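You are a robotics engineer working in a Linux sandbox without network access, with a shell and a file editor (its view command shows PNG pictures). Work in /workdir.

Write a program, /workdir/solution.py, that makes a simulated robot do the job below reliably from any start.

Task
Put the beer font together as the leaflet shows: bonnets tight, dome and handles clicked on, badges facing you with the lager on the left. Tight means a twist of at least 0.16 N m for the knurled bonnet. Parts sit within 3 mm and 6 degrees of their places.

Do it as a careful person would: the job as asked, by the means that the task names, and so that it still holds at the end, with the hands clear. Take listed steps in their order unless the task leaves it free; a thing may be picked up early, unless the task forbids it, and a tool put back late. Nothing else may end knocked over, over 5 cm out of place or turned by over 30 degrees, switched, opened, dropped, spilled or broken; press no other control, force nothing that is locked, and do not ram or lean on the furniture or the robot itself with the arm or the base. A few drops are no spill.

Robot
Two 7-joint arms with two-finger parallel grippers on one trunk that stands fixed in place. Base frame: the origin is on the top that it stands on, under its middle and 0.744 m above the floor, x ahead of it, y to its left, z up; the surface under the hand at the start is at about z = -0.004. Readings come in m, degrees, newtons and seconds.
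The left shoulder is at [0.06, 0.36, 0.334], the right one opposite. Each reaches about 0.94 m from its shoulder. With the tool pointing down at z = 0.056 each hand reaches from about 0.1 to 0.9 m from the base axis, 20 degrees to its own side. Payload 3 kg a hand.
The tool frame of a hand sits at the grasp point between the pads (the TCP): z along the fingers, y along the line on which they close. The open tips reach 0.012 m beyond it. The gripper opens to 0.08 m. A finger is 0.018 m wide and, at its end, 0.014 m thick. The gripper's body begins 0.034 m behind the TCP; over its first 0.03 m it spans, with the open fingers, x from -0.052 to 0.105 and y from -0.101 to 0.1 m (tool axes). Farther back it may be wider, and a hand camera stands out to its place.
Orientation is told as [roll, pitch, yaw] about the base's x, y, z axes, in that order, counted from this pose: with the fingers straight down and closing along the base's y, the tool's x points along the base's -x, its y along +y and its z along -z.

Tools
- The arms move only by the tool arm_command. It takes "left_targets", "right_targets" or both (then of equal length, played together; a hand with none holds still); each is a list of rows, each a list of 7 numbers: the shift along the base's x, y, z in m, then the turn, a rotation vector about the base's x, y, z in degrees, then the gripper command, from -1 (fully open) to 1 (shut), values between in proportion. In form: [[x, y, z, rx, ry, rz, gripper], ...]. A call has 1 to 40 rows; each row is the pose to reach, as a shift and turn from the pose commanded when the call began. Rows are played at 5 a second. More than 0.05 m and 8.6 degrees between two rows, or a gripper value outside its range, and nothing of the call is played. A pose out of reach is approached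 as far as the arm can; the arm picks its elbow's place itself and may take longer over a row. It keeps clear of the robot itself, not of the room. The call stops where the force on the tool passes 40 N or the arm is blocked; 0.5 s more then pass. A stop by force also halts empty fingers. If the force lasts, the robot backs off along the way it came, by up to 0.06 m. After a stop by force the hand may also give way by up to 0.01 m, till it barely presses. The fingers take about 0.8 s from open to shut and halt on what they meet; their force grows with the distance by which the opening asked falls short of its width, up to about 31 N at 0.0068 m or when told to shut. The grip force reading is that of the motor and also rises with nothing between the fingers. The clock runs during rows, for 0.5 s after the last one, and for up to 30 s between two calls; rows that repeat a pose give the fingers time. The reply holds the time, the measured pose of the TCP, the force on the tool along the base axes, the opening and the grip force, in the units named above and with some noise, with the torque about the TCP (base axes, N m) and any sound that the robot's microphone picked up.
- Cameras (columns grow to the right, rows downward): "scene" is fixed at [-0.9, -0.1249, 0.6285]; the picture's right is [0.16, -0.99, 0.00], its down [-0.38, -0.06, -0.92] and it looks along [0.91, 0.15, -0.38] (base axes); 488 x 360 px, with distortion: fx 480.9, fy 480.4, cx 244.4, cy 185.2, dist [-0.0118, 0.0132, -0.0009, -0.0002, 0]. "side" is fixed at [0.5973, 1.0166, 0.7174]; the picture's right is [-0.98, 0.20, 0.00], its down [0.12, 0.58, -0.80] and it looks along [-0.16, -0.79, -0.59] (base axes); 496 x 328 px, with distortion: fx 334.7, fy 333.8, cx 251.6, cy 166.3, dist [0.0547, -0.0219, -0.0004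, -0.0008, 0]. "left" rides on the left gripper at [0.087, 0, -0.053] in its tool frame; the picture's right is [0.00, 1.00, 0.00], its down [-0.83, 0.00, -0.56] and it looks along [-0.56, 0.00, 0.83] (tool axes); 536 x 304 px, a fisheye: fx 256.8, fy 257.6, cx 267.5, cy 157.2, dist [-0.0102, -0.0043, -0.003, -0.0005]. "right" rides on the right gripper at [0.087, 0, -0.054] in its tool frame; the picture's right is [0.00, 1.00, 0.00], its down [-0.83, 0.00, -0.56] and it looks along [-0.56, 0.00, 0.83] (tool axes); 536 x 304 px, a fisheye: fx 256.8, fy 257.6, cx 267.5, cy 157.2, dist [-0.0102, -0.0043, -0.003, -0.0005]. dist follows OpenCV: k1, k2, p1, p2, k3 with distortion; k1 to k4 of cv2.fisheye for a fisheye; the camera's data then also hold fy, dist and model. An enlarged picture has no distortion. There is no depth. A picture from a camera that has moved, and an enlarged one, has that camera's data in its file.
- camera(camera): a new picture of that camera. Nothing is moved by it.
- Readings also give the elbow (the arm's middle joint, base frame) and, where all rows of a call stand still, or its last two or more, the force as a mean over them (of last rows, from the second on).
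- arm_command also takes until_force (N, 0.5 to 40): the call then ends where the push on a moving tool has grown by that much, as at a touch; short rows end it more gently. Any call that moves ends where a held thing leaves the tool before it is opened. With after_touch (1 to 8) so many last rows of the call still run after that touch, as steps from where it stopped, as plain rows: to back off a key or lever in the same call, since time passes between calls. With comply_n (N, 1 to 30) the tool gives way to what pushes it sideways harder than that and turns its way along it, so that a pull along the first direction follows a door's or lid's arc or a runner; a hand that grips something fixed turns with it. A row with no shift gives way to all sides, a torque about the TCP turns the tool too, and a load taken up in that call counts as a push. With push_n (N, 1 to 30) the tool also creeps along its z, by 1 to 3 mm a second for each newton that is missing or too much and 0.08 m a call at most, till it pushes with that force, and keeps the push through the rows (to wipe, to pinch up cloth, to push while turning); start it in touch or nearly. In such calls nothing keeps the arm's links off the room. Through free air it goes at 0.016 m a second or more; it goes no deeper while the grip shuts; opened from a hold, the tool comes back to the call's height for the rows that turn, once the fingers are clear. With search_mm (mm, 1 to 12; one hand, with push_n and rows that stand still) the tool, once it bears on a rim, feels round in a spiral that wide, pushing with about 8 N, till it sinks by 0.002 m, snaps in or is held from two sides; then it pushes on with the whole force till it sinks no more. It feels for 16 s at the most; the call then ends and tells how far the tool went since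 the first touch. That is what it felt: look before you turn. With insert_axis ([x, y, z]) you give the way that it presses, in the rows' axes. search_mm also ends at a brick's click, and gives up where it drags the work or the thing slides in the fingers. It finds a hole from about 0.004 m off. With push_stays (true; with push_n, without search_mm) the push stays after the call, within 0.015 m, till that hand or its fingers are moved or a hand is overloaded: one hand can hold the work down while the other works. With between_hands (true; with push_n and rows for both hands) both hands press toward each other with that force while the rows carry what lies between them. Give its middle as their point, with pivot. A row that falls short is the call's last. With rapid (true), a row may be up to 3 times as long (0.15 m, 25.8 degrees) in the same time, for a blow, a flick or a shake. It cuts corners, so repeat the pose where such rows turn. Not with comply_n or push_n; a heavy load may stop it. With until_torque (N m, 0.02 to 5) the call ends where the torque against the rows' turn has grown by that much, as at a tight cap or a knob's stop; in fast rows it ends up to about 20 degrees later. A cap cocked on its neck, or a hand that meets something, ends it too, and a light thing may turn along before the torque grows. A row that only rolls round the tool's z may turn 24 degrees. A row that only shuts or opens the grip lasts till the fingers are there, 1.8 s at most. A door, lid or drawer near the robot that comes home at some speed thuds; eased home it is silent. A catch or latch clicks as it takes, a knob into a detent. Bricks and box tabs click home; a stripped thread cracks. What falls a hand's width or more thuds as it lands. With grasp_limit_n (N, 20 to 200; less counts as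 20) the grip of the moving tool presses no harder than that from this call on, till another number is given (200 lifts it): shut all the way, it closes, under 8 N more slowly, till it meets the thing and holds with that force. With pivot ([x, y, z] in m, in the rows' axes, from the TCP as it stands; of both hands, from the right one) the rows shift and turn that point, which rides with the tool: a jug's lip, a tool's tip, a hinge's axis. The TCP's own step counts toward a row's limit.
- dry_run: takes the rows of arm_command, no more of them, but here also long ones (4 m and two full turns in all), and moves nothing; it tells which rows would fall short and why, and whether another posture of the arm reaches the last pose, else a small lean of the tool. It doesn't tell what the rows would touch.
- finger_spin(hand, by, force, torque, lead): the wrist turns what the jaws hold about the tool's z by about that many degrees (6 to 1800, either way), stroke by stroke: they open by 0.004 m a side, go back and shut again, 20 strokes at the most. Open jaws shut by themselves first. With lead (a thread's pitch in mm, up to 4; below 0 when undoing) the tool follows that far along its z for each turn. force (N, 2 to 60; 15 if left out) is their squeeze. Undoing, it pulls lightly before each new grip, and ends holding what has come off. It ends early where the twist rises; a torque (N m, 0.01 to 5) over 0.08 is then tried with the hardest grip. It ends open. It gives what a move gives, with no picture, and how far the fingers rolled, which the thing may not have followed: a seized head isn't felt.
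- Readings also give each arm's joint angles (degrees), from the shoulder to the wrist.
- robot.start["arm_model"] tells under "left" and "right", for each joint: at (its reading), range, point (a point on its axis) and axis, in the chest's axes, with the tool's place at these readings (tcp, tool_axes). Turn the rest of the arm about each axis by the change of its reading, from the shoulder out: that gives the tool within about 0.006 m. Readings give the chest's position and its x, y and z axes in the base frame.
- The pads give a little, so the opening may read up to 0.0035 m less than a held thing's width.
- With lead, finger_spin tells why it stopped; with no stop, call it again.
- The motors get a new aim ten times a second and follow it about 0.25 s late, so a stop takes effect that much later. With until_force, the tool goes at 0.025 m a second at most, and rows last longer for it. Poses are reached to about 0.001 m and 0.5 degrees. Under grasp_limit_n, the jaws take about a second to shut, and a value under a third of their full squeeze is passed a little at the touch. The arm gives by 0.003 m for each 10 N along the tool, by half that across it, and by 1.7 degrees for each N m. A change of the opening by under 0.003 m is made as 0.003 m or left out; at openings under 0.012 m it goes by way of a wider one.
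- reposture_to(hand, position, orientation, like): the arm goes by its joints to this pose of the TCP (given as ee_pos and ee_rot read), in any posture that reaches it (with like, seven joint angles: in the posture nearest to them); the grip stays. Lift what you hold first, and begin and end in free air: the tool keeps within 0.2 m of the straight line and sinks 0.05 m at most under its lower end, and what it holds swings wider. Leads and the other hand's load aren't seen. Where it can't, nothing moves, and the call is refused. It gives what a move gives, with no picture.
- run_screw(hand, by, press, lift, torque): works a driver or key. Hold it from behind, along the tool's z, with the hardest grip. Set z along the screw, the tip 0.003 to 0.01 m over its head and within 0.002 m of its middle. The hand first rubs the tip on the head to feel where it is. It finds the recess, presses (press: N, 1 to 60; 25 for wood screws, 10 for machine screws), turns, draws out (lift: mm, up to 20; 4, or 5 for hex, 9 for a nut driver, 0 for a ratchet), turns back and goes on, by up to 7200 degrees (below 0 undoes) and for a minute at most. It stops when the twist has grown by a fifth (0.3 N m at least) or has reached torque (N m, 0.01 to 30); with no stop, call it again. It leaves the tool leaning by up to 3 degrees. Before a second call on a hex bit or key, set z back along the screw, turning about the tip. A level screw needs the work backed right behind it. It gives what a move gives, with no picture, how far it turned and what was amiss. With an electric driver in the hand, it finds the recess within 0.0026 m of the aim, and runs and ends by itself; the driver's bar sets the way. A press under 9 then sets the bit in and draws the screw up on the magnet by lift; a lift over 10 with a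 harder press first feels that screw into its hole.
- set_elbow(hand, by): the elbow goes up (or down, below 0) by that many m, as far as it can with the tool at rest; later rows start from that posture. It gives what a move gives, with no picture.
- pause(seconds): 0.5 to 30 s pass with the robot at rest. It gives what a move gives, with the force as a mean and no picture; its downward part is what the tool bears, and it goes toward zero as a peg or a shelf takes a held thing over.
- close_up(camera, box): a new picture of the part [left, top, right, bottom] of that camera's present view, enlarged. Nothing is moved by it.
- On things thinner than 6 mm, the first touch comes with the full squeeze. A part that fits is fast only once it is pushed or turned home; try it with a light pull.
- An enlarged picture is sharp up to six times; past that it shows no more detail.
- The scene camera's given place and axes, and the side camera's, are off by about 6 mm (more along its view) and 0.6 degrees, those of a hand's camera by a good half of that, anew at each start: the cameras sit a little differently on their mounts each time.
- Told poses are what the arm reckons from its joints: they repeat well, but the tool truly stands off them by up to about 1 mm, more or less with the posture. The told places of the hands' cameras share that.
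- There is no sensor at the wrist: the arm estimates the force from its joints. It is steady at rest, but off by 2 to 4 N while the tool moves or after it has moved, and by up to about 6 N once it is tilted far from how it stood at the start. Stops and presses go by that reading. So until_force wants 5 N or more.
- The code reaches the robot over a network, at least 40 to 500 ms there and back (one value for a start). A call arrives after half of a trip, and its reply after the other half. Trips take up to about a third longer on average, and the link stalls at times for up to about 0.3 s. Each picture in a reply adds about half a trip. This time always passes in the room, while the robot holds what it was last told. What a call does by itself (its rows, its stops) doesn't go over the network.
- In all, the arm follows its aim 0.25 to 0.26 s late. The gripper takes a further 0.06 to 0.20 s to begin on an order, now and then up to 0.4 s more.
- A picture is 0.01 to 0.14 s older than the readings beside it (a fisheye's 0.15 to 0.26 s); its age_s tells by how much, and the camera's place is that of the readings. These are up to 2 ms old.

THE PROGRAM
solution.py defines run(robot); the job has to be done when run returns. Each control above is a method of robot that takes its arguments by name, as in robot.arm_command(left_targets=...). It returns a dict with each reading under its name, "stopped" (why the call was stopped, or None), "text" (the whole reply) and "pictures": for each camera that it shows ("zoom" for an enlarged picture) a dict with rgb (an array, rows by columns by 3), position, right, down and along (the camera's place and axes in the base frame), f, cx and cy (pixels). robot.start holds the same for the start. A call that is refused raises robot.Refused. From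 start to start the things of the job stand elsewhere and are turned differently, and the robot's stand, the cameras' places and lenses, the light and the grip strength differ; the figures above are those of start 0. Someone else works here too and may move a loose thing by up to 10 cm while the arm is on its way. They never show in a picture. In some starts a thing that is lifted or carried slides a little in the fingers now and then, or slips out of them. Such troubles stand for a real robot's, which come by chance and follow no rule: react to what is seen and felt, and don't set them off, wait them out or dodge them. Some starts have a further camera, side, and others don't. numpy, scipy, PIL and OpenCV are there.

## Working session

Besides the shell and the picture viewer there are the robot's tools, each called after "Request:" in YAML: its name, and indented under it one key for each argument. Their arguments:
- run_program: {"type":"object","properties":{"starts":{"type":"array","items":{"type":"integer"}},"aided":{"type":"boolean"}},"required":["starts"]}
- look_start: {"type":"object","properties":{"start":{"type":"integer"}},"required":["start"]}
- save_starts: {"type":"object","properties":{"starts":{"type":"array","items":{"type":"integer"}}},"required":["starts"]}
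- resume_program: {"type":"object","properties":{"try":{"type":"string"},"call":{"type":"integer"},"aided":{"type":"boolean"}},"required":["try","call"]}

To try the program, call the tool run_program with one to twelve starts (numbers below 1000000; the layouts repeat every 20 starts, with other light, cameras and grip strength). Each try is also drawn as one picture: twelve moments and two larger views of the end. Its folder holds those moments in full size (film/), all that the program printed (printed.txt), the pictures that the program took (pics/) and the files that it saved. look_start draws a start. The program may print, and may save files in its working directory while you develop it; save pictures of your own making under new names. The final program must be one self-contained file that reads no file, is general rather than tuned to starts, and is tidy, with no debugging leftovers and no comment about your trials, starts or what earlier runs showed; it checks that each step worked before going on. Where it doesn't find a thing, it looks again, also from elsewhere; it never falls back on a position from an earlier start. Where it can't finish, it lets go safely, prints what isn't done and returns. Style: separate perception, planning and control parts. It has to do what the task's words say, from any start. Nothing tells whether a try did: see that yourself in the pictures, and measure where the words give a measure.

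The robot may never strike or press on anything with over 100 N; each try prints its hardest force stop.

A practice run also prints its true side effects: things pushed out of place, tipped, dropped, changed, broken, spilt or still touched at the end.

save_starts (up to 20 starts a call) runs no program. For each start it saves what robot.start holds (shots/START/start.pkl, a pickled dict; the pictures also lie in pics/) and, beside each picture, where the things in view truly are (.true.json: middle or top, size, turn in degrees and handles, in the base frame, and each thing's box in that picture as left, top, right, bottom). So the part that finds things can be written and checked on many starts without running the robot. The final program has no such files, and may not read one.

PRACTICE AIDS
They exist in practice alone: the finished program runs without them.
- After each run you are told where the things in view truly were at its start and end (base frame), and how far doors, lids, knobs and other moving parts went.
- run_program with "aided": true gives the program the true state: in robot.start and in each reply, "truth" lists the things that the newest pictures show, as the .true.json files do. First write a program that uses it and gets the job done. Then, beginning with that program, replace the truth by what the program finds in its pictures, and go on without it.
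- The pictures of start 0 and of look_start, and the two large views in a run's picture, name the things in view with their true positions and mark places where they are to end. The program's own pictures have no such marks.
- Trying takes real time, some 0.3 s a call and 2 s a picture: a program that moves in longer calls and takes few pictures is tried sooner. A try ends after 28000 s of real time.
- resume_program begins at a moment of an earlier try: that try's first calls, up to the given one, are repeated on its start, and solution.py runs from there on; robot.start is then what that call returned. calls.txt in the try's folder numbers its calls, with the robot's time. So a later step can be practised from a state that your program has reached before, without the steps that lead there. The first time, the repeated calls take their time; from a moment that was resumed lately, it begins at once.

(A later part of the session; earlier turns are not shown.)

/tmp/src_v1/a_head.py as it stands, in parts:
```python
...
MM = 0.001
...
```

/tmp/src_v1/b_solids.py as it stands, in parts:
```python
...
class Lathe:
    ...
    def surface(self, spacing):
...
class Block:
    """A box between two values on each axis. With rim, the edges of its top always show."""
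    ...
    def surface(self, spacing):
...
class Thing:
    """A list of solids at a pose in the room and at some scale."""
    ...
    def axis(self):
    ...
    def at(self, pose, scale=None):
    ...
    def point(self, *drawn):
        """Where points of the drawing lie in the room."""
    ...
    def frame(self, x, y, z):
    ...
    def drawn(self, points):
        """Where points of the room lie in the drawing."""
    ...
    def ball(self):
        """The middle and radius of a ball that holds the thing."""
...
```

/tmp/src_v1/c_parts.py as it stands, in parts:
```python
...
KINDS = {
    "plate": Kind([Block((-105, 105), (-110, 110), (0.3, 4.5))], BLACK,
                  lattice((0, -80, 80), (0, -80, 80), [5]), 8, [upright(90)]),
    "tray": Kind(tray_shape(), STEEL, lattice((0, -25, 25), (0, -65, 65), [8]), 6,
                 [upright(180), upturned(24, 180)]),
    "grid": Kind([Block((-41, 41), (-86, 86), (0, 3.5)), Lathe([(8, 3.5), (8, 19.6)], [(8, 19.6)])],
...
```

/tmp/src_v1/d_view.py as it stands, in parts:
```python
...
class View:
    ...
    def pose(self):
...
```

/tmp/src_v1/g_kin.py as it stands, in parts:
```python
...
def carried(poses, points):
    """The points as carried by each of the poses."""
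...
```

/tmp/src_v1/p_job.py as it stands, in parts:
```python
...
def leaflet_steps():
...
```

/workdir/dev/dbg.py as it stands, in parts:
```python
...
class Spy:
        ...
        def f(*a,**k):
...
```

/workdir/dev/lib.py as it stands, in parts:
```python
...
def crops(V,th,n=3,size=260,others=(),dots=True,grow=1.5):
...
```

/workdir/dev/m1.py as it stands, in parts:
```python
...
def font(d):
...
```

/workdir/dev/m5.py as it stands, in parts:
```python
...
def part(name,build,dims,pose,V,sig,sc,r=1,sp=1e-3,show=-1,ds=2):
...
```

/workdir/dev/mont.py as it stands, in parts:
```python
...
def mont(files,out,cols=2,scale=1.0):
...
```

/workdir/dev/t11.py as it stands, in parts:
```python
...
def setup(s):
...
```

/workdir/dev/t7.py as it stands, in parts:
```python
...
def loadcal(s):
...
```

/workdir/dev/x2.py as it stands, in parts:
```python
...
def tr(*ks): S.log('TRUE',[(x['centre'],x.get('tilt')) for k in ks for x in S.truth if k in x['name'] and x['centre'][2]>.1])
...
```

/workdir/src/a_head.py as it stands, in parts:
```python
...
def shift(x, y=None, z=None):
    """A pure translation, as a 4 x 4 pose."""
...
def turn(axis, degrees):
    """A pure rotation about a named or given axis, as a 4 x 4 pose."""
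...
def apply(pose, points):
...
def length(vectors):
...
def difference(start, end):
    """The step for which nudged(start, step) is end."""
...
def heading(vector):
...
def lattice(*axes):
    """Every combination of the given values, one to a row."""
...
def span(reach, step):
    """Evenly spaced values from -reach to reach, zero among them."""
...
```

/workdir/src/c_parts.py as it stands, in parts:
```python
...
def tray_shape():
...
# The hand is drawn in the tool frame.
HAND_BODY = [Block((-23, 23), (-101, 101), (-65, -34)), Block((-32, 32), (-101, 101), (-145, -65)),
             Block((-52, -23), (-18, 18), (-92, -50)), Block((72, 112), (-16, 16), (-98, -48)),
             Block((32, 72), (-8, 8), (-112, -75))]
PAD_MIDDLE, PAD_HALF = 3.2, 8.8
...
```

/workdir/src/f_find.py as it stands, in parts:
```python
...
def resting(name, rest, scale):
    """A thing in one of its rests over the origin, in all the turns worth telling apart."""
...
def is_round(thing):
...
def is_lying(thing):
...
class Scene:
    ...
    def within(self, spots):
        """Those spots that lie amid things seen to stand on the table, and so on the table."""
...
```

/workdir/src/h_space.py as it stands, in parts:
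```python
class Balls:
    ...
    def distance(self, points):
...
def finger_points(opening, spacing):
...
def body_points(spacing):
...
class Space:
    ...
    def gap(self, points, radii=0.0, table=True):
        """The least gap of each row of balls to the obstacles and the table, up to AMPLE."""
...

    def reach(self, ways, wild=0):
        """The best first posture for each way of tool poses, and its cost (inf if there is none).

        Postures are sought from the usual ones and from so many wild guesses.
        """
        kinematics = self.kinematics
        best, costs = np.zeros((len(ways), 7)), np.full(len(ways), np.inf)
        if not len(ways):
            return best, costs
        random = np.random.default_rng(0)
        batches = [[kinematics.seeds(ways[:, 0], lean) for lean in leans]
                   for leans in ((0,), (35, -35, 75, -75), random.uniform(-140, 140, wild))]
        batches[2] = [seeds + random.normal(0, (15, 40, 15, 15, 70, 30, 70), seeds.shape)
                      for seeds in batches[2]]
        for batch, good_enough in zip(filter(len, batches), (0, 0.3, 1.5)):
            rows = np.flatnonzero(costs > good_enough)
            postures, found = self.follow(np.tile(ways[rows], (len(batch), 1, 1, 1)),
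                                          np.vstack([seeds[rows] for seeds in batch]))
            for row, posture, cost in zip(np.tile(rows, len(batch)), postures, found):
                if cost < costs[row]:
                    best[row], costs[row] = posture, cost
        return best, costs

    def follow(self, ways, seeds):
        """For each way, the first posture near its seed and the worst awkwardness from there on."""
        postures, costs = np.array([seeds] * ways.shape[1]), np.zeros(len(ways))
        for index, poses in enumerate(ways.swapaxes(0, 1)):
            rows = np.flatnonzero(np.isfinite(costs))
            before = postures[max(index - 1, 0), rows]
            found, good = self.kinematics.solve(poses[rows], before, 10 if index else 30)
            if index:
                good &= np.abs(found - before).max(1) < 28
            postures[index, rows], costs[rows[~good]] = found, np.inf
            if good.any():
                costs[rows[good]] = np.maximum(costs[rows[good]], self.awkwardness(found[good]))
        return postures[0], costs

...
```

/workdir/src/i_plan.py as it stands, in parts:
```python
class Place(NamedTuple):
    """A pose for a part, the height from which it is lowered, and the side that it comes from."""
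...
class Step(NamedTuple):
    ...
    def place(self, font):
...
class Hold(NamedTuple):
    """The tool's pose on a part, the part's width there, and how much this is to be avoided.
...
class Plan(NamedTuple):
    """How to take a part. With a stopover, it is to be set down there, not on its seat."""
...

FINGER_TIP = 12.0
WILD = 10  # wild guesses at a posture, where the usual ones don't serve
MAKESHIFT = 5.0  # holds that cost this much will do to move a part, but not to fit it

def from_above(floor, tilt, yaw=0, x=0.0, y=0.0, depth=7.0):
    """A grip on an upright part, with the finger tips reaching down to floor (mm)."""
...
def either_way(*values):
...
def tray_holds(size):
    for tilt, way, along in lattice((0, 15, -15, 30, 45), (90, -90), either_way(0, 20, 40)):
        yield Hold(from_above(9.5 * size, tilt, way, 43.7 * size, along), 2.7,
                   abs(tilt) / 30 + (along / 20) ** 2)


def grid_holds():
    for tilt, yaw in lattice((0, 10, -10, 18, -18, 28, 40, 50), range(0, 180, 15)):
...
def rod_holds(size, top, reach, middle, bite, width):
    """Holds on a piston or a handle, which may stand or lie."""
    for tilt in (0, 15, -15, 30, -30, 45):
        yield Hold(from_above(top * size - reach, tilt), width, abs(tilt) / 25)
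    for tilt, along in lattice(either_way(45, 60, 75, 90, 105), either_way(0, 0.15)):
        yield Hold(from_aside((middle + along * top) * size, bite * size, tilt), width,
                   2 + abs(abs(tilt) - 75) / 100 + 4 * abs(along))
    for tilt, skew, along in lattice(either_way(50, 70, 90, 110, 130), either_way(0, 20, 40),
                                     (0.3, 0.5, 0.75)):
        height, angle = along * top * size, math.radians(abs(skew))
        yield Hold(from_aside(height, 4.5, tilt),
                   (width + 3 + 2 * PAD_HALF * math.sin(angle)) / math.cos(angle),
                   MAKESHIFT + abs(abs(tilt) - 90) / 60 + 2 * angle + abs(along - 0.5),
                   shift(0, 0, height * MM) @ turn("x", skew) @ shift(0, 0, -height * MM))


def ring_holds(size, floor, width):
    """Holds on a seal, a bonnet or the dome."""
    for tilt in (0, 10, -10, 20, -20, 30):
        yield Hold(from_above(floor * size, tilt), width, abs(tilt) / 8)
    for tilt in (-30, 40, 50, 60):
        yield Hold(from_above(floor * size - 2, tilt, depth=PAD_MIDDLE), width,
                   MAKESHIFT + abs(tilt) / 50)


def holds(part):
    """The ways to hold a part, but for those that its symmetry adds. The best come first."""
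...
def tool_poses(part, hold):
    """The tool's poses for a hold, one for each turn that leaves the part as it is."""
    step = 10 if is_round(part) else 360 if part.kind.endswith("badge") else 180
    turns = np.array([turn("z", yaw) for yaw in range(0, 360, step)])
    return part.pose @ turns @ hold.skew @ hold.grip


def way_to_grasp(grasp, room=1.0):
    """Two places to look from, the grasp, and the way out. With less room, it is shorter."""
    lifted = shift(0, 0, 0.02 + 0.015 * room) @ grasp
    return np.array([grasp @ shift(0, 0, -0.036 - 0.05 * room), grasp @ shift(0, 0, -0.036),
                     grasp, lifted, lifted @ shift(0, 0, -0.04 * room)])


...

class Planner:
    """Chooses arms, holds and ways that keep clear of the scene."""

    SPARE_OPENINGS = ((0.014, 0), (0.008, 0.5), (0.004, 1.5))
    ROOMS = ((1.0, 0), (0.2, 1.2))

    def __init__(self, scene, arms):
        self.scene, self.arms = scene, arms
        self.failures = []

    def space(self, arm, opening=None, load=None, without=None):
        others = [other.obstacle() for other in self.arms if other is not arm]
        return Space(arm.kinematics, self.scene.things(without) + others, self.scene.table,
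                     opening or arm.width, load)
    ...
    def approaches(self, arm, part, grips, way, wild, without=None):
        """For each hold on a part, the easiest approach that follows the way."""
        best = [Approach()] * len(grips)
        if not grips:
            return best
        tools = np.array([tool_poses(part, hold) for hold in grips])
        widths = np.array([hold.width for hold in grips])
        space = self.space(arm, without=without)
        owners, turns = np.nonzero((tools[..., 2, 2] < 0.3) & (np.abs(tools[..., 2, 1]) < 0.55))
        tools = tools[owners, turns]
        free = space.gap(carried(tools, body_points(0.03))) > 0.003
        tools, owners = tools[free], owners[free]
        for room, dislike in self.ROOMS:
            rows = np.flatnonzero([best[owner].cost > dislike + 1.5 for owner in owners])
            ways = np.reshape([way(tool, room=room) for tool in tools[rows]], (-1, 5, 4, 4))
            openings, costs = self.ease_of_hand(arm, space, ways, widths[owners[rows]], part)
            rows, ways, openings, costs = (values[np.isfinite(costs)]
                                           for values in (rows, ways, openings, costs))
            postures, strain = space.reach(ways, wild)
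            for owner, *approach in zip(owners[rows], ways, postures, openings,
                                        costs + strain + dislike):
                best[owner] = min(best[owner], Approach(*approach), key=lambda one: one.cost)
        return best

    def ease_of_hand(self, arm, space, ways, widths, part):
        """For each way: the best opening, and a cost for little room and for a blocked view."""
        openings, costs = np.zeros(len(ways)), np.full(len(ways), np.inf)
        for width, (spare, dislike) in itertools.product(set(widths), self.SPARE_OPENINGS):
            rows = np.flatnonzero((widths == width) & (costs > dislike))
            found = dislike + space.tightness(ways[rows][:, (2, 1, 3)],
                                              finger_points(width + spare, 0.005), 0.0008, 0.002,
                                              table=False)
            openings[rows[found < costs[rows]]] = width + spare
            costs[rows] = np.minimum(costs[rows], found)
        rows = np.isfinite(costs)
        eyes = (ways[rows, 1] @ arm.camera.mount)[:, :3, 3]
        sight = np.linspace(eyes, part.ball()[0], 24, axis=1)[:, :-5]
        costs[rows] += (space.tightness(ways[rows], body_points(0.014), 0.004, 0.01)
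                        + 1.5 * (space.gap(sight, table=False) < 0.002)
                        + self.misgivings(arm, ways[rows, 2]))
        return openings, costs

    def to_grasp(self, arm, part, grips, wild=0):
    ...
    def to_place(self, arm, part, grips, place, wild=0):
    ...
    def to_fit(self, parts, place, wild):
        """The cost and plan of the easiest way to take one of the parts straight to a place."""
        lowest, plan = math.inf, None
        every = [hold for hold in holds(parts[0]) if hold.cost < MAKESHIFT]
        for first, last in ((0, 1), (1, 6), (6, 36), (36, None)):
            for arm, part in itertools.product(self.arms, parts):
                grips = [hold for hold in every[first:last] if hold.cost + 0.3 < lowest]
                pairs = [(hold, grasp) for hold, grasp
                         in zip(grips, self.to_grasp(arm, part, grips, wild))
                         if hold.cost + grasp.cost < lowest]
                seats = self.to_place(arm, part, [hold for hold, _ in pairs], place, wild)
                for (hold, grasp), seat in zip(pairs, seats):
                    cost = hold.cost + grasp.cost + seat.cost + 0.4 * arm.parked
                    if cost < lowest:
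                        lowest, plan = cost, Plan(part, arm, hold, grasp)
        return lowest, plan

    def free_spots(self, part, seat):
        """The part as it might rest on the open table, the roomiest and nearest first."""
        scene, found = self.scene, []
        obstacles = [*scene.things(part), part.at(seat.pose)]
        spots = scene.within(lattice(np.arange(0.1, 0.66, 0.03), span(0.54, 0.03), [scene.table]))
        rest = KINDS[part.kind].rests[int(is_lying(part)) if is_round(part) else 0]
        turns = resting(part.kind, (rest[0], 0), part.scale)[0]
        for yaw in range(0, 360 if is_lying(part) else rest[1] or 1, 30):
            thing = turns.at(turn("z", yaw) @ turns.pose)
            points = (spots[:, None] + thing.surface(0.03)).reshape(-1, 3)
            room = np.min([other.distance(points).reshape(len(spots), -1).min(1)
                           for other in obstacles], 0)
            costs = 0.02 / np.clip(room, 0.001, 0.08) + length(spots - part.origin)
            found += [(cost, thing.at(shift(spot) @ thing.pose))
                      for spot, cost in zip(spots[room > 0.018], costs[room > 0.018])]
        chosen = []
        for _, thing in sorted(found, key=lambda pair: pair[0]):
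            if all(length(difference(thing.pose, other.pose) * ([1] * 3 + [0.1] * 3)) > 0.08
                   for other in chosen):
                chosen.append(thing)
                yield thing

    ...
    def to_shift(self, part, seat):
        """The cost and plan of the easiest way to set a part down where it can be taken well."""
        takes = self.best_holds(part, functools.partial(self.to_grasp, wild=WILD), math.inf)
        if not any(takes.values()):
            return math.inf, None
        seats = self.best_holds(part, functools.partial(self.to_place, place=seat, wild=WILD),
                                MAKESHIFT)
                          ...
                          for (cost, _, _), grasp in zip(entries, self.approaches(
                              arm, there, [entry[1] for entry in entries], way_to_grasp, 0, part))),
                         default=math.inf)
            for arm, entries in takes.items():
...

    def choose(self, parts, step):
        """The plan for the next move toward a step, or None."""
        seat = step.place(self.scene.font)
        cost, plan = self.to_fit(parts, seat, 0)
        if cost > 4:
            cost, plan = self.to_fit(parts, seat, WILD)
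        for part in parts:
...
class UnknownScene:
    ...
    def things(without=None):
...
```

```bash
cd /workdir && python3 - <<'E'
p='src/h_space.py';s=open(p).read()
a=s.index("    def reach(");b=s.index("    def follow(")
s=s[:a]+'''    def reach(self, ways, thorough=False):
        """The best first posture for each way of tool poses, and its cost (inf if there is none).

        Postures are sought from the usual ones and, to be thorough, from wild guesses as well.
        """
        best, costs = np.zeros((len(ways), 7)), np.full(len(ways), np.inf)
        random = np.random.default_rng(0)
        for leans, good_enough in [((0,), 0), ((35, -35, 75, -75), 0.3), (None, 1.2)][:2 + thorough]:
            rows = np.flatnonzero(costs > good_enough)
            if not len(rows):
                break
            angles = leans or random.uniform(-140, 140, np.clip(4000 // len(rows), 8, 80))
            seeds = np.vstack([self.kinematics.seeds(ways[rows, 0], lean) for lean in angles])
            if leans is None:
                seeds += random.normal(0, (15, 40, 15, 15, 70, 30, 70), seeds.shape)
            rows = np.tile(rows, len(angles))
            for row, posture, cost in zip(rows, *self.follow(ways[rows], seeds)):
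                if cost < costs[row]:
                    best[row], costs[row] = posture, cost
        return best, costs

'''+s[b:]
open(p,'w').write(s)
p='src/i_plan.py';s=open(p).read()
s=s.replace("WILD = 10  # wild guesses at a posture, where the usual ones don't serve\n","")
s=s.replace("wild=WILD","thorough=True").replace("wild=0","thorough=False").replace("seat, WILD","seat, True").replace("seat, 0)","seat, False)").replace("way_to_grasp, 0, part","way_to_grasp, False, part").replace("wild","thorough")
s=s.replace('''                   abs(tilt) / 30 + (along / 20) ** 2)
''','''                   abs(tilt) / 30 + (along / 20) ** 2)
    for tilt, way in lattice(either_way(0, 15, 30, 45), (0, 180)):
        yield Hold(from_above(7 * size, tilt, way, 0, 88.7 * size), 2.7, 1.2 + abs(tilt) / 50)
''')
s=s.replace("        return lowest, plan\n\n    def choose","        return lowest + 1.5, plan\n\n    def choose")
open(p,'w').write(s)
E
cd dev; sed -i 's/,WILD)/,True)/' t11.py; cat > why.py <<'E'
from t11 import *
def why(P,arm,ways,width,without=None):
    out={};sp=P.space(arm,without=without);F=finger_points(width+.004,.005);B=body_points(.014)
    for w in ways:
        r=None
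        for nm,pts,least,idx in (('F',F,.0008,(2,1,3)),('B',B,.004,(2,0,1,3,4))):
            for i in idx:
                q=apply(w[i],pts)
                if r is None and sp.gap(q[None])[0]<=least:
                    r=f'{nm}{i}:'+min([(o.distance(q).min(),getattr(o,'kind','arm')) for o,_,_ in sp.obstacles]+[(q[:,2].min()-sp.table,'table')])[1]
        if r is None: r='ok' if np.isfinite(sp.reach(w[None],True)[1][0]) else 'arm'
        out[r]=out.get(r,0)+1
    return out
if __name__=='__main__':
  for a in sys.argv[1:]:
    s,title=a.split(':');s=int(s);S,P=setup(s)
    for st in leaflet_steps():
        ps=[p for p in S.loose if p.kind==st.kind]
        if title in st.title: break
        if ps: S.loose.remove(ps[0]);S.fitted+=[ps[0].at(S.font.frame(*st.seat))]*(st.seat[2]>100)
    print(s,st.title,'font',S.font.origin,round(heading(S.font.pose[:3,0])),S.font.scale,[(p.ball()[0],S.font.drawn(p.ball()[0]).round(),p.axis.round(2)) for p in ps])
    H=holds(ps[0])
    def agg(rs):
        o={}
        for r in rs:
            for k,v in r.items(): o[k]=o.get(k,0)+v
        return dict(sorted(o.items(),key=lambda kv:-kv[1]))
    for arm in P.arms:
        for p in ps:
            if any(np.isfinite(x.cost) for a2 in P.arms for x in P.to_grasp(a2,p,H)): print('  fine');continue
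            print('  ',arm.side[0],'grasp',agg(why(P,arm,np.array([way_to_grasp(g,.2) for g in tool_poses(p,h) if g[2,2]<0 and abs(g[2,1])<.55]),h.width,p) for h in H))
E
(python3 why.py 1:handle 10:piston & python3 why.py 7:piston; wait)
```

```text
7 left piston font [ 0.266  0.068 -0.002] -40 1.0491818950651022 [(array([ 0.278, -0.212,  0.025]), array([ 180., -197.,   25.]), array([0., 0., 1.])), (array([ 0.14 , -0.215,  0.006]), array([  82., -284.,    7.]), array([ 0.81, -0.58, -0.06]))]
  fine
  fine
  fine
  fine
1 left handle font [ 0.392 -0.032 -0.005] 1 1.0160496712805271 [(array([ 0.496, -0.315,  0.007]), array([  98., -280.,   11.]), array([-0.98, -0.18,  0.07])), (array([ 0.443, -0.156,  0.006]), array([  48., -122.,   11.]), array([-0.82, -0.56,  0.06]))]
  fine
  fine
  fine
  fine
10 left piston font [ 0.42   0.022 -0.003] 3 1.0550871747949826 [(array([ 0.345, -0.035,  0.011]), array([-74., -50.,  14.]), array([ 0.05,  0.99, -0.09])), (array([ 0.577, -0.146,  0.023]), array([ 140., -167.,   25.]), array([-0.,  0.,  1.]))]
   l grasp {'F2:font': 835, 'F2:table': 622, 'B2:font': 15, 'B2:table': 2, 'B2:lager badge': 1}
  fine
   r grasp {'F2:font': 835, 'F2:table': 622, 'B2:font': 15, 'B2:table': 2, 'B2:lager badge': 1}
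  fine
```

```bash
cd /workdir && python3 - <<'E'
p='src/i_plan.py';s=open(p).read()
s=s.replace('''                   shift(0, 0, height * MM) @ turn("x", skew) @ shift(0, 0, -height * MM))
''','''                   shift(0, 0, height * MM) @ turn("x", skew) @ shift(0, 0, -height * MM))
    for floor in (-4, 0):
        yield Hold(shift(0, 0, top * size * MM / 2) @ turn("x", 90) @ from_above(floor, 0), top,
                   MAKESHIFT + 2 + floor / 4)
''')
s=s.replace("rows = np.flatnonzero((widths == width) & (costs > dislike))","rows = np.flatnonzero((widths == width) & (costs > dislike) & (width + spare <= WIDEST))")
a=s.index("    def free_spots(");b=s.index("    def choose(")
s=s[:a]+'''    def free_spots(self, part, level, seat):
        """Poses in which the part might rest on the open table, the roomiest and nearest first."""
        scene, found, chosen = self.scene, [], []
        obstacles = [*scene.things(part), part.at(seat.pose)]
        spots = scene.within(lattice(np.arange(0.1, 0.66, 0.03), span(0.54, 0.03), [scene.table]))
        for yaw in range(0, 360 if is_lying(level) else 1 if is_round(level) else 180, 30):
            turned = level.at(turn("z", yaw) @ level.pose)
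            points = (spots[:, None] + turned.surface(0.03)).reshape(-1, 3)
            room = np.min([other.distance(points).reshape(len(spots), -1).min(1)
                           for other in obstacles], 0)
            costs = 0.02 / np.clip(room, 0.001, 0.08) + length(spots - part.origin)
            found += [(costs[index], shift(spots[index]) @ turned.pose)
                      for index in np.flatnonzero(room > 0.018)]
        for _, pose in sorted(found, key=lambda pair: pair[0]):
            if all(length(difference(pose, other) * np.repeat([1, 0.1], 3)) > 0.08
                   for other in chosen):
                chosen.append(pose)
                yield pose

    def best_holds(self, part, grips, find):
        """For each arm, its few best holds, each with its cost and approach."""
        return {arm: sorted(((hold.cost + approach.cost, hold, approach) for hold, approach
                             in zip(grips, find(arm, part, grips, thorough=True))
                             if approach.cost < math.inf), key=lambda entry: entry[0])[:3]
                for arm in self.arms}

    def to_shift(self, part, seat):
        """The cost and plan of the easiest way to set a part down where it can be taken well."""
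        level = resting(part.kind, KINDS[part.kind].rests[int(is_lying(part))], part.scale)[0]
        grips = [hold for hold in holds(part) if clears_table(level, hold)]
        takes = self.best_holds(part, grips, self.to_grasp)
        if not any(takes.values()):
            return math.inf, None
        seats = self.best_holds(part, [hold for hold in grips if hold.cost < MAKESHIFT],
                                functools.partial(self.to_place, place=seat))
        lowest, plan, usable = math.inf, None, 0
        for pose in itertools.islice(self.free_spots(part, level, seat), 60):
            onward = math.inf
            for arm, entries in seats.items():
                grasps = self.approaches(arm, part.at(pose), [hold for _, hold, _ in entries],
                                         way_to_grasp, False, part)
                onward = min([onward, *(e[0] + grasp.cost for e, grasp in zip(entries, grasps))])
            for arm, entries in takes.items():
                entries = [entry for entry in entries if entry[0] + onward < lowest]
                downs = self.to_place(arm, part, [Hold(*e[1][:2]) for e in entries], Place(pose))
                for (cost, hold, grasp), down in zip(entries, downs):
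                    if cost + down.cost + onward < lowest - 0.2:
                        lowest = cost + down.cost + onward
                        plan = Plan(part, arm, hold, grasp, Place(pose))
            usable += plan is not None
            if usable > 10:
                break
        return lowest + 1.5, plan

'''+s[b:]
s=s.replace('''def way_to_grasp(''','''def clears_table(part, hold):
    """Whether a hold leaves the hand above a bare top on which the part rests."""
    hand = np.vstack([finger_points(hold.width, 0.1), body_points(0.3)])
    return carried(tool_poses(part, hold), hand)[..., 2].min(1).max() > 0.001


def way_to_grasp(''')
s=s.replace("FINGER_TIP = 12.0\n","FINGER_TIP, WIDEST = 12.0, 0.08\n")
open(p,'w').write(s)
E
cd dev; python3 - <<'E'
s=open('t11.py').read()
s=s.replace('''    for st in leaflet_steps():
      for _''','''    ST=leaflet_steps();tr=Thing('tray',tray_shape(),S.font.frame(*ST[0].seat),S.font.scale)
    for p in list(S.loose):
        if p.kind!='tray' and tr.distance(p.surface(.005)).min()<.006:
            c,pl=P.to_shift(p,[x for x in ST if x.kind==p.kind][0].place(S.font));out+=f'BLOCK {p.kind} {c:.1f}; '
            if pl: S.loose.remove(p);S.loose.append(p.at(pl.stopover.pose))
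    for st in ST:
      for _''')
open('t11.py','w').write(s)
E
(python3 t11.py 0 1 2 3 4 5 & python3 t11.py 6 7 8 9 10; wait)
```

```text
6: tray r t0 0.0+1.7+2.1 6s; grid l t-18 0.7+0.1+3.5 5s; seal l t0 0.0+2.7+0.9 5s; cide l t-30 1.6+0.5+1.0 0s; hand l t-75 2.0+0.1+0.0 2s; hand l t-90 2.1+0.1+2.0 9s; 
0: tray l t0 0.0+0.0+0.1 12s ->[0.49 0.33]; tray r t0 0.0+1.3+1.9 6s; grid l t10 0.4+0.7+0.0 13s ->[0.43 0.39]; grid l t-18 0.7+0.1+2.8 2s; seal l t-10 1.2+0.8+0.6 4s; seal r t-10 1.2+3.2+0.5 4s; bonn r t-10 1.2+0.7+0.8 1s; cide l t-30 1.6+0.4+1.5 0s; hand l t-75 2.0+0.2+0.0 3s; hand l t-90 2.1+0.3+1.4 7s; 
1: grid l t-10 0.4+0.3+2.0 3s; seal l t0 0.0+1.6+0.6 2s; seal r t-10 1.2+2.4+0.5 3s; pist l t15 0.6+1.0+0.1 1s; bonn l t0 0.0+1.0+1.0 1s; dome r t-10 1.2+0.4+0.2 1s; hand r t75 2.0+0.1+0.0 2s; hand r t70 7.0+0.8+0.0 13s ->[ 0.55 -0.17]; hand r t-45 2.3+0.2+0.4 3s; 
2: grid l t-10 0.4+1.8+1.4 2s; bonn l t-10 1.2+0.2+1.0 2s; hand r t75 2.0+0.4+0.0 4s; hand r t-60 2.8+0.7+0.1 4s; 
7: tray l t0 0.0+0.0+0.1 12s ->[ 0.43 -0.03]; tray r t0 0.0+0.1+2.8 3s; grid r t40 1.6+0.4+2.5 6s; seal r t-10 1.2+1.2+0.5 2s; bonn l t10 1.2+0.0+1.2 6s; seal r t-10 1.2+4.0+0.5 23s; pist l t110 6.7+0.5+0.1 15s ->[ 0.36 -0.1 ]; pist r t105 2.3+0.2+1.0 4s; bonn l t0 0.0+0.8+1.4 2s; dome l t10 1.2+0.1+0.2 1s; lage l t-15 1.3+1.4+0.6 0s; cide l t15 1.3+0.8+0.5 1s; hand l t90 2.1+0.3+0.5 5s; hand l t-60 2.1+2.0+0.6 10s; 
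3: tray l t0 0.0+0.2+2.1 5s; grid l t-18 0.7+0.4+0.5 2s; bonn l t-10 1.2+0.8+1.0 4s; seal l t-10 1.2+2.3+0.5 2s; bonn l t20 2.5+0.1+0.7 2s; dome l t-10 1.2+0.1+0.2 2s; hand r t75 2.0+0.4+0.2 4s; hand l t-45 2.3+0.5+0.0 1s; 
8: grid r t40 1.6+1.2+0.4 1s; hand r t-75 2.0+0.2+0.3 3s; hand r t60 2.1+1.1+0.3 5s; 
4: grid l t-18 0.7+0.2+0.7 2s; bonn r t0 0.0+1.8+0.7 1s; hand r t75 2.0+0.7+0.0 3s; 
9: grid l t-18 0.7+0.1+1.4 2s; hand l t75 2.0+0.7+0.0 2s; 
5: tray r t0 0.0+0.0+2.3 1s; grid r t40 1.6+0.8+1.1 2s; pist r t75 2.0+1.6+0.3 7s; pist l t105 2.3+1.4+0.6 5s; bonn l t0 0.0+3.1+0.9 4s; hand r t75 2.0+0.1+0.0 3s; hand r t-90 2.1+0.2+0.7 2s; 
10: BLOCK piston inf; tray l t-30 1.8+1.2+1.3 4s; grid l t-18 0.7+0.8+0.5 2s; seal r t10 1.2+1.6+0.5 4s; seal l t-10 1.2+1.4+0.5 5s; piston NONE 2s; bonn l t0 0.0+2.1+1.2 1s; dome l t-10 1.2+0.7+0.2 1s; hand r t-45 2.9+2.8+0.0 16s; 
```

```bash
cd /workdir/dev && python3 why.py 10:piston; python3 - <<'E'
from t11 import *
S,P=setup(10);V,F,f=loadcal(10);p=[t for t in S.loose if t.kind=='piston' and is_lying(t)][0]
print(S.font.drawn(p.point([(0,0,0),(0,0,50)])))
mont(crops(V,p,4,330,grow=3),'../v/a.png',4)
E
```

```text
10 left piston font [ 0.42   0.022 -0.003] 3 1.0550871747949826 [(array([ 0.345, -0.035,  0.011]), array([-74., -50.,  14.]), array([ 0.05,  0.99, -0.09])), (array([ 0.577, -0.146,  0.023]), array([ 140., -167.,   25.]), array([-0.,  0.,  1.]))]
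   l grasp {'F2:font': 864, 'F2:table': 624, 'B2:font': 20, 'B2:table': 2, 'B2:lager badge': 1}
  fine
   r grasp {'F2:font': 864, 'F2:table': 624, 'B2:font': 20, 'B2:table': 2, 'B2:lager badge': 1}
  fine
[[-76.031 -75.087  16.062]
 [-71.015 -25.539  11.607]]
```

View /workdir/v/a.png

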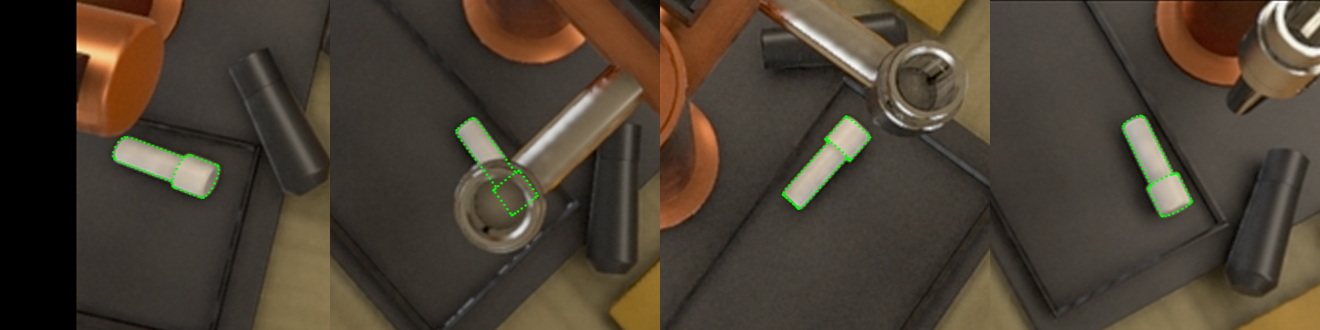

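```bash
cd /workdir && python3 - <<'E'
p='src/i_plan.py';s=open(p).read()
a=s.index("    for floor in (-4, 0):");b=s.index("def ring_holds")
s=s[:a]+'''    for floor, yaw, aside in lattice((-4, 0), (0, 180), either_way(0, 6)):
        endwise = shift(0, 0, top * size * MM / 2) @ turn("x", 90) @ from_above(floor, 0, yaw, aside)
        yield Hold(endwise, top, MAKESHIFT + 2.5 + floor / 4 + abs(aside) / 10)


'''+s[b:]
open(p,'w').write(s)
E
cd dev; python3 t11.py 10
```

```text
10: BLOCK piston inf; tray l t-30 1.8+1.2+1.3 4s; grid l t-18 0.7+0.8+0.5 2s; seal r t10 1.2+1.6+0.5 4s; seal l t-10 1.2+1.4+0.5 5s; piston NONE 3s; bonn l t0 0.0+2.1+1.2 1s; dome l t-10 1.2+0.7+0.2 1s; hand r t-45 2.9+2.8+0.0 17s; 
```

```bash
cd /workdir/dev && python3 - <<'E'
from t11 import *
S,P=setup(10);p=[t for t in S.loose if t.kind=='piston' and is_lying(t)][0];f=S.font
B=body_points(.014);R=[]
for h in holds(p):
    F=finger_points(h.width+.004,.005)
    for g in tool_poses(p,h):
        if g[2,2]>-.3: continue
        q=f.drawn(apply(g,F));d=[so.distance(apply(so.into,q)).min() for so in f.solids]
        if min(d)>0:
            q=f.drawn(apply(g,B));e=[so.distance(apply(so.into,q)).min() for so in f.solids]
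            R.append((round(h.cost,1),round(h.width*1e3),(g[:3,2]@f.pose[:3,:3]).round(2).tolist(),round(min(d),1),int(np.argmin(d)),round(min(e),1),int(np.argmin(e))))
for r in R: print(*r)
E
```

```text
2.0 13 [-0.04, -0.34, -0.94] 0.2 2 0.0 6
2.0 13 [-0.04, -0.34, -0.94] 0.2 2 0.0 6
2.2 13 [-0.06, -0.57, -0.82] 0.4 2 0.0 6
2.2 13 [-0.06, -0.57, -0.82] 0.4 2 0.0 1
2.3 13 [-0.08, -0.76, -0.64] 0.1 2 0.0 6
2.3 13 [-0.08, -0.76, -0.64] 0.1 2 0.0 0
5.3 16 [0.02, 0.26, -0.97] 0.1 2 0.8 14
5.3 16 [0.19, 0.24, -0.95] 0.0 1 0.0 7
5.3 16 [-0.04, -0.42, -0.91] 0.3 2 0.0 6
5.3 16 [-0.04, -0.42, -0.91] 0.3 2 0.0 6
5.3 16 [0.19, 0.24, -0.95] 0.0 1 0.0 7
5.3 16 [0.02, 0.26, -0.97] 0.1 2 0.8 14
5.5 16 [0.19, 0.24, -0.95] 0.9 1 0.0 7
5.5 16 [-0.04, -0.42, -0.91] 0.1 2 0.0 6
5.5 16 [0.12, -0.44, -0.89] 0.0 1 0.0 6
5.5 16 [0.12, -0.44, -0.89] 0.0 1 0.0 6
5.5 16 [-0.04, -0.42, -0.91] 0.1 2 0.0 6
5.5 16 [0.19, 0.24, -0.95] 0.9 1 0.0 7
5.7 16 [0.06, 0.57, -0.82] 0.5 2 14.5 14
5.7 16 [-0.07, -0.7, -0.71] 0.7 2 0.0 6
5.7 16 [-0.07, -0.7, -0.71] 0.7 2 0.0 1
5.7 16 [0.06, 0.57, -0.82] 0.5 2 0.0 14
5.9 16 [0.19, 0.56, -0.81] 0.5 1 12.7 14
5.9 16 [0.06, -0.72, -0.69] 0.4 1 0.0 6
5.9 16 [0.06, -0.72, -0.69] 0.4 1 0.0 0
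5.9 16 [0.19, 0.56, -0.81] 0.5 1 1.6 14
6.0 24 [0.07, 0.23, -0.97] 0.7 1 0.0 6
6.0 24 [0.14, 0.22, -0.96] 0.0 2 0.0 14
6.0 24 [-0.16, -0.39, -0.91] 0.4 2 0.0 6
6.0 24 [-0.16, -0.39, -0.91] 0.4 2 0.0 6
6.0 24 [0.14, 0.22, -0.96] 0.0 2 0.0 14
6.0 24 [0.07, 0.23, -0.97] 0.7 1 0.0 6
6.2 24 [0.07, 0.23, -0.97] 1.6 1 0.0 6
6.2 24 [0.14, 0.22, -0.96] 0.5 2 0.0 14
6.2 24 [0.24, -0.43, -0.87] 0.2 1 0.0 6
6.2 24 [0.24, -0.43, -0.87] 0.2 1 0.0 6
6.2 24 [0.14, 0.22, -0.96] 0.5 2 0.0 14
6.2 24 [0.07, 0.23, -0.97] 1.6 1 0.0 6
6.4 24 [-0.03, 0.54, -0.84] 0.2 1 3.5 6
6.4 24 [-0.03, 0.54, -0.84] 0.2 1 0.0 14
6.5 53 [-0.01, -0.09, -1.0] 0.3 1 0.0 9
6.5 53 [-0.01, -0.09, -1.0] 0.3 1 0.0 9
6.6 24 [-0.03, 0.54, -0.84] 1.0 1 3.9 7
6.6 24 [0.27, 0.51, -0.82] 0.3 2 14.1 14
6.6 24 [0.28, -0.7, -0.66] 0.8 1 0.0 6
6.6 24 [0.28, -0.7, -0.66] 0.8 1 0.0 0
6.6 24 [0.27, 0.51, -0.82] 0.3 2 0.0 14
6.6 24 [-0.03, 0.54, -0.84] 1.0 1 3.5 14
6.6 36 [0.16, -0.1, -0.98] 0.3 2 0.0 6
6.6 36 [-0.01, -0.09, -1.0] 0.3 2 0.0 14
6.6 36 [-0.01, -0.09, -1.0] 0.3 2 0.0 6
6.6 36 [0.16, -0.1, -0.98] 0.3 2 0.0 6
6.6 24 [-0.17, 0.55, -0.82] 0.1 2 0.0 6
6.6 24 [-0.17, 0.55, -0.82] 0.1 2 0.0 6
6.7 36 [-0.04, 0.18, -0.98] 1.7 2 0.0 6
6.7 36 [0.24, 0.15, -0.96] 0.5 2 0.0 14
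6.7 36 [0.24, 0.15, -0.96] 0.5 2 0.0 6
6.7 36 [-0.04, 0.18, -0.98] 1.7 2 0.0 6
6.9 36 [-0.04, 0.18, -0.98] 1.9 2 0.0 6
6.9 36 [0.24, 0.15, -0.96] 1.4 2 0.0 14
6.9 36 [0.34, -0.38, -0.86] 0.4 2 0.0 6
6.9 36 [-0.25, -0.32, -0.91] 0.2 2 0.0 6
6.9 36 [-0.25, -0.32, -0.91] 0.2 2 0.0 6
6.9 36 [0.34, -0.38, -0.86] 0.4 2 0.0 4
6.9 36 [0.24, 0.15, -0.96] 1.4 2 0.0 6
6.9 36 [-0.04, 0.18, -0.98] 1.9 2 0.0 6
7.0 36 [-0.04, 0.18, -0.98] 0.6 2 0.0 6
7.0 36 [-0.04, 0.18, -0.98] 0.6 2 0.0 6
7.1 36 [-0.23, 0.44, -0.87] 0.2 2 0.0 6
7.1 36 [-0.23, 0.44, -0.87] 0.2 2 0.0 6
7.1 53 [-0.01, -0.09, -1.0] 0.3 1 0.0 9
7.1 53 [0.93, -0.13, -0.34] 0.3 1 0.0 0
7.1 53 [-0.01, -0.09, -1.0] 0.3 1 0.0 9
7.1 53 [0.93, -0.13, -0.34] 0.3 1 0.0 0
7.3 36 [-0.23, 0.44, -0.87] 1.1 2 0.0 6
7.3 36 [0.45, 0.38, -0.81] 0.9 2 9.7 0
7.3 36 [0.35, -0.6, -0.72] 0.3 2 0.0 6
7.3 36 [0.48, -0.6, -0.64] 0.8 2 0.0 6
7.3 36 [-0.47, -0.51, -0.72] 0.7 2 0.0 6
7.3 36 [-0.47, -0.51, -0.72] 0.7 2 0.0 0
7.3 36 [0.48, -0.6, -0.64] 0.8 2 0.0 0
7.3 36 [0.35, -0.6, -0.72] 0.3 2 0.0 0
7.3 36 [0.45, 0.38, -0.81] 0.9 2 0.0 14
7.3 36 [-0.23, 0.44, -0.87] 1.1 2 0.0 6
7.3 36 [-0.23, 0.44, -0.87] 0.1 1 0.0 6
7.3 36 [-0.23, 0.44, -0.87] 0.1 1 0.0 6
7.5 53 [0.33, -0.12, -0.94] 1.2 1 0.6 9
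7.5 53 [0.16, -0.1, -0.98] 2.4 2 0.0 9
7.5 53 [-0.01, -0.09, -1.0] 2.2 2 0.0 9
7.5 53 [-0.18, -0.07, -0.98] 2.3 2 0.0 6
7.5 53 [-0.35, -0.05, -0.94] 1.2 1 0.0 6
7.5 53 [0.33, -0.12, -0.94] 1.2 1 0.6 9
7.5 53 [0.16, -0.1, -0.98] 2.4 2 0.0 9
7.5 53 [-0.01, -0.09, -1.0] 2.2 2 0.0 9
7.5 53 [-0.18, -0.07, -0.98] 2.3 2 0.0 6
7.5 53 [-0.35, -0.05, -0.94] 1.2 1 0.0 6
8.1 53 [0.16, -0.1, -0.98] 1.7 1 0.0 9
8.1 53 [-0.01, -0.09, -1.0] 4.1 1 0.0 9
8.1 53 [-0.18, -0.07, -0.98] 3.6 1 0.0 6
8.1 53 [-0.35, -0.05, -0.94] 3.1 1 0.0 6
8.1 53 [-0.51, -0.03, -0.86] 2.7 1 0.0 6
8.1 53 [-0.65, -0.0, -0.76] 2.4 1 0.0 6
8.1 53 [-0.77, 0.02, -0.64] 2.0 1 0.0 6
8.1 53 [-0.87, 0.04, -0.5] 1.8 1 0.0 0
8.1 53 [-0.94, 0.06, -0.34] 1.0 6 0.0 0
8.1 53 [0.93, -0.13, -0.34] 1.6 1 0.0 1
8.1 53 [0.86, -0.13, -0.5] 1.8 1 4.8 0
8.1 53 [0.76, -0.13, -0.64] 2.0 1 0.0 0
8.1 53 [0.63, -0.13, -0.76] 2.4 1 3.4 0
8.1 53 [0.49, -0.13, -0.86] 2.7 1 10.2 14
8.1 53 [0.33, -0.12, -0.94] 2.9 2 0.0 9
8.1 53 [0.16, -0.1, -0.98] 1.3 2 0.0 9
8.1 53 [-0.01, -0.09, -1.0] 0.0 2 0.0 9
8.1 53 [0.16, -0.1, -0.98] 1.7 1 0.0 9
8.1 53 [-0.01, -0.09, -1.0] 4.1 1 0.0 9
8.1 53 [-0.18, -0.07, -0.98] 3.6 1 0.0 6
8.1 53 [-0.35, -0.05, -0.94] 3.1 1 0.0 6
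8.1 53 [-0.51, -0.03, -0.86] 2.7 1 0.0 6
8.1 53 [-0.65, -0.0, -0.76] 2.4 1 0.0 0
8.1 53 [-0.77, 0.02, -0.64] 2.0 1 0.0 0
8.1 53 [-0.87, 0.04, -0.5] 1.8 1 0.0 0
8.1 53 [-0.94, 0.06, -0.34] 1.0 6 0.0 0
8.1 53 [0.93, -0.13, -0.34] 1.6 1 0.0 0
8.1 53 [0.86, -0.13, -0.5] 1.8 1 0.0 0
8.1 53 [0.76, -0.13, -0.64] 2.0 1 2.6 14
8.1 53 [0.63, -0.13, -0.76] 2.4 1 2.4 14
8.1 53 [0.49, -0.13, -0.86] 2.7 1 7.5 6
8.1 53 [0.33, -0.12, -0.94] 2.9 2 0.0 9
8.1 53 [0.16, -0.1, -0.98] 1.3 2 0.0 9
8.1 53 [-0.01, -0.09, -1.0] 0.0 2 0.0 9
```

```bash
cd /workdir && python3 - <<'E'
p='src/i_plan.py';s=open(p).read()
a=s.index("def way_to_grasp(");b=s.index("class Planner")
s=s[:a]+'''def way_to_grasp(grasp, part, short):
    """Two poses to look from, the grasp, and two that lead out."""
    far, near, rise, back = (0.046, 0.03, 0.006, 0.03) if short else (0.086, 0.036, 0.035, 0.04)
    lifted = shift(0, 0, max(rise, 0.02 * part.kind.endswith("badge"))) @ grasp
    return np.array([grasp @ shift(0, 0, -far), grasp @ shift(0, 0, -near), grasp, lifted,
                     lifted @ shift(0, 0, -back)])


def way_to_place(seated, place, short):
    """Two poses to look from, the one at the place, and two that lead out."""
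    above, clear = shift(0, 0, place.height) @ seated, seated @ shift(0, 0, -0.035)
    away = shift(place.away * (0.2 if short else 1))
    return np.array([away @ above, above, seated, clear, away @ clear])


'''+s[b:]
s=s.replace("    ROOMS = ((1.0, 0), (0.2, 1.2))\n","")
s=s.replace("for room, dislike in self.ROOMS:","for short, dislike in ((False, 0), (True, 1.2)):").replace("way(tool, room=room)","way(tool, short=short)")
s=s.replace('''    def to_grasp(self, arm, part, grips, thorough=False):
        return self.approaches(arm, part, grips, way_to_grasp, thorough, part)
''','''    def to_grasp(self, arm, part, grips, thorough=False, pose=None):
        return self.approaches(arm, part if pose is None else part.at(pose), grips,
                               functools.partial(way_to_grasp, part=part), thorough, part)
''')
s=s.replace('''self.approaches(arm, part.at(pose), [hold for _, hold, _ in entries],
                                         way_to_grasp, False, part)''','''self.to_grasp(arm, part, [hold for _, hold, _ in entries], pose=pose)''')
s=s.replace("way, thorough, without=None)","way, thorough, without)")
open(p,'w').write(s)
p='src/c_parts.py';s=open(p).read()
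s=s.replace("(-101, 101), (-145, -65)),","(-101, 101), (-105, -65)),").replace("Block((32, 72), (-8, 8), (-112, -75))]","Block((32, 72), (-8, 8), (-112, -75)), Block((-24, 24), (-90, 90), (-145, -105))]")
open(p,'w').write(s)
E
cd dev; python3 t11.py 10
```

```text
10: BLOCK piston inf; tray l t-30 1.8+1.2+1.3 4s; grid l t-18 0.7+0.8+0.5 2s; seal r t10 1.2+1.6+0.5 4s; seal l t-10 1.2+1.4+0.5 5s; piston NONE 3s; bonn l t0 0.0+2.1+1.2 1s; dome l t-10 1.2+0.7+0.2 1s; hand r t-45 2.9+2.8+0.0 19s; 
```

```bash
cd /workdir/dev && sed -i 's/way_to_grasp(g,.2)/way_to_grasp(g,p,True)/' why.py && python3 why.py 10:piston; python3 - <<'E'
from t11 import *
S,P=setup(10);p=[t for t in S.loose if t.kind=='piston' and is_lying(t)][0];f=S.font
level = resting(p.kind, KINDS[p.kind].rests[1], p.scale)[0]
H=holds(p)
for a in P.arms: print([(round(h.cost,1),round(x.cost,1),clears_table(level,h)) for h,x in zip(H,P.to_grasp(a,p,H,True)) if x.cost<99])
E
```

```text
10 left piston font [ 0.42   0.022 -0.003] 3 1.0550871747949826 [(array([ 0.345, -0.035,  0.011]), array([-74., -50.,  14.]), array([ 0.05,  0.99, -0.09])), (array([ 0.577, -0.146,  0.023]), array([ 140., -167.,   25.]), array([-0.,  0.,  1.]))]
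   l grasp {'F2:font': 959, 'F2:table': 668, 'B2:font': 38, 'B2:table': 11, 'F1:font': 8, 'B0:font': 5, 'B2:lager badge': 1, 'B1:font': 1}
  fine
   r grasp {'F2:font': 959, 'F2:table': 668, 'B2:font': 38, 'B2:table': 11, 'F1:font': 8, 'B0:font': 5, 'B2:lager badge': 1, 'B1:font': 1}
  fine
[]
[]
```

```bash
cd /workdir && sed -i 's/lattice((-4, 0), (0, 180), either_way(0, 6))/lattice((-4, -1, 1), (0, 180), either_way(0, 6))/; s/body_points(0.014), 0.004, 0.01)/body_points(0.014), 0.003, 0.01)/' src/i_plan.py && cd dev && python3 t11.py 10
```

```text
10: BLOCK piston inf; tray l t-30 1.8+1.2+1.3 4s; grid l t-18 0.7+0.8+0.5 2s; seal r t10 1.2+1.6+0.5 5s; seal l t-10 1.2+1.4+0.5 5s; piston NONE 4s; bonn l t0 0.0+2.1+1.2 1s; dome l t-10 1.2+0.7+0.2 2s; hand r t-45 2.9+2.8+0.0 21s; 
```

```bash
cd /workdir/dev && python3 - <<'E'
from t11 import *
S,P=setup(10);p=[t for t in S.loose if t.kind=='piston' and is_lying(t)][0];f=S.font
B=body_points(.014);R=[]
for h in holds(p):
    if h.width<.05: continue
    F=finger_points(h.width+.004,.005)
    for g in tool_poses(p,h):
        z=g[:3,2]@f.pose[:3,:3]
        if not .4<z[0]<.7 or z[2]>0: continue
        if f.distance(apply(g,F)).min()<.0005: continue
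        W=way_to_grasp(g,p,True)
        print(round(h.cost,1),z.round(2),round(g[2,0],1),'F',[round(f.distance(apply(w,F)).min()*1e3) for w in W],'B',[(round(f.distance(apply(w,B)).min()*1e3),(B[f.distance(apply(w,B)).argmin()]*1e3).round().astype(int).tolist()) for w in W[[0,2,4]]])
E
```

```text
7.8 [ 0.49 -0.13 -0.86] -0.5 F [40, 27, 1, 7, 33] B [(10, [-52, -18, -60]), (13, [-52, -18, -92]), (7, [-52, -18, -71])]
7.8 [ 0.49 -0.13 -0.86] 0.5 F [40, 27, 1, 7, 33] B [(0, [85, 16, -98]), (5, [72, 16, -98]), (1, [112, 16, -98])]
7.8 [ 0.63 -0.13 -0.76] -0.6 F [37, 25, 2, 8, 31] B [(21, [-52, -18, -50]), (3, [85, 16, -48]), (17, [-52, -18, -60])]
7.8 [ 0.49 -0.13 -0.86] -0.5 F [42, 28, 2, 8, 34] B [(4, [-52, -18, -60]), (12, [-52, -18, -92]), (2, [-52, -18, -71])]
7.8 [ 0.63 -0.13 -0.76] 0.6 F [37, 25, 2, 8, 31] B [(0, [112, 16, -86]), (3, [85, 16, -98]), (0, [99, 16, -98])]
7.8 [ 0.49 -0.13 -0.86] 0.5 F [42, 28, 2, 8, 34] B [(0, [85, 16, -98]), (8, [112, -16, -60]), (1, [112, 16, -98])]
8.4 [ 0.63 -0.13 -0.76] -0.6 F [38, 26, 3, 9, 32] B [(22, [-52, -18, -50]), (5, [85, 16, -48]), (18, [-52, -18, -60])]
8.4 [ 0.49 -0.13 -0.86] -0.5 F [43, 30, 4, 10, 36] B [(5, [-52, -18, -60]), (10, [-52, -18, -92]), (3, [-52, -18, -71])]
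8.4 [ 0.63 -0.13 -0.76] 0.6 F [38, 26, 3, 9, 32] B [(0, [112, 16, -86]), (3, [85, 16, -98]), (0, [112, 16, -98])]
8.4 [ 0.49 -0.13 -0.86] 0.5 F [43, 30, 4, 10, 36] B [(0, [85, 16, -98]), (8, [112, -16, -60]), (1, [85, 16, -98])]
```

```bash
cd /workdir/dev && python3 why.py 10:piston; python3 - <<'E'
from t11 import *
S,P=setup(10);p=[t for t in S.loose if t.kind=='piston' and is_lying(t)][0];f=S.font
B=body_points(.014);R=[]
for h in holds(p):
    if h.width<.05: continue
    F=finger_points(h.width+.004,.005)
    for g in tool_poses(p,h):
        z=g[:3,2]@f.pose[:3,:3]
        if not .4<z[0]<.7 or z[2]>0 or g[2,0]>0: continue
        if f.distance(apply(g,F)).min()<.0005: continue
        print([(t.kind,round(t.distance(apply(g,B)).min()*1e3)) for t in S.things(p) if t.distance(apply(g,B)).min()<.015])
E
```

```text
10 left piston font [ 0.42   0.022 -0.003] 3 1.0550871747949826 [(array([ 0.345, -0.035,  0.011]), array([-74., -50.,  14.]), array([ 0.05,  0.99, -0.09])), (array([ 0.577, -0.146,  0.023]), array([ 140., -167.,   25.]), array([-0.,  0.,  1.]))]
   l grasp {'F2:font': 1019, 'F2:table': 684, 'B2:font': 55, 'B2:table': 18, 'F1:font': 12, 'B0:font': 8, 'B2:lager badge': 1, 'B4:font': 1, 'B1:font': 1}
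  fine
   r grasp {'F2:font': 1019, 'F2:table': 684, 'B2:font': 55, 'B2:table': 18, 'F1:font': 12, 'B0:font': 8, 'B2:lager badge': 1, 'B4:font': 1, 'B1:font': 1}
  fine
[('font', 13)]
[('font', 3)]
[('font', 12)]
[('font', 5)]
[('font', 10)]
```

```bash
cd /workdir && python3 - <<'E'
p='src/i_plan.py';s=open(p).read()
s=s.replace('''    step = 10 if is_round(part) else 360 if part.kind.endswith("badge") else 180
''','''    if is_round(part):
        step = 5 if is_lying(part) else 10
    else:
        step = 360 if part.kind.endswith("badge") else 180
''')
open(p,'w').write(s)
E
cd dev; python3 t11.py 10
```

```text
10: BLOCK piston inf; tray l t-30 1.8+1.2+1.3 4s; grid l t-18 0.7+0.8+0.5 2s; seal r t10 1.2+1.6+0.5 4s; seal l t-10 1.2+1.4+0.5 5s; piston NONE 6s; bonn l t0 0.0+2.1+1.2 1s; dome l t-10 1.2+0.7+0.2 1s; hand r t-45 2.9+2.5+0.0 28s; 
```

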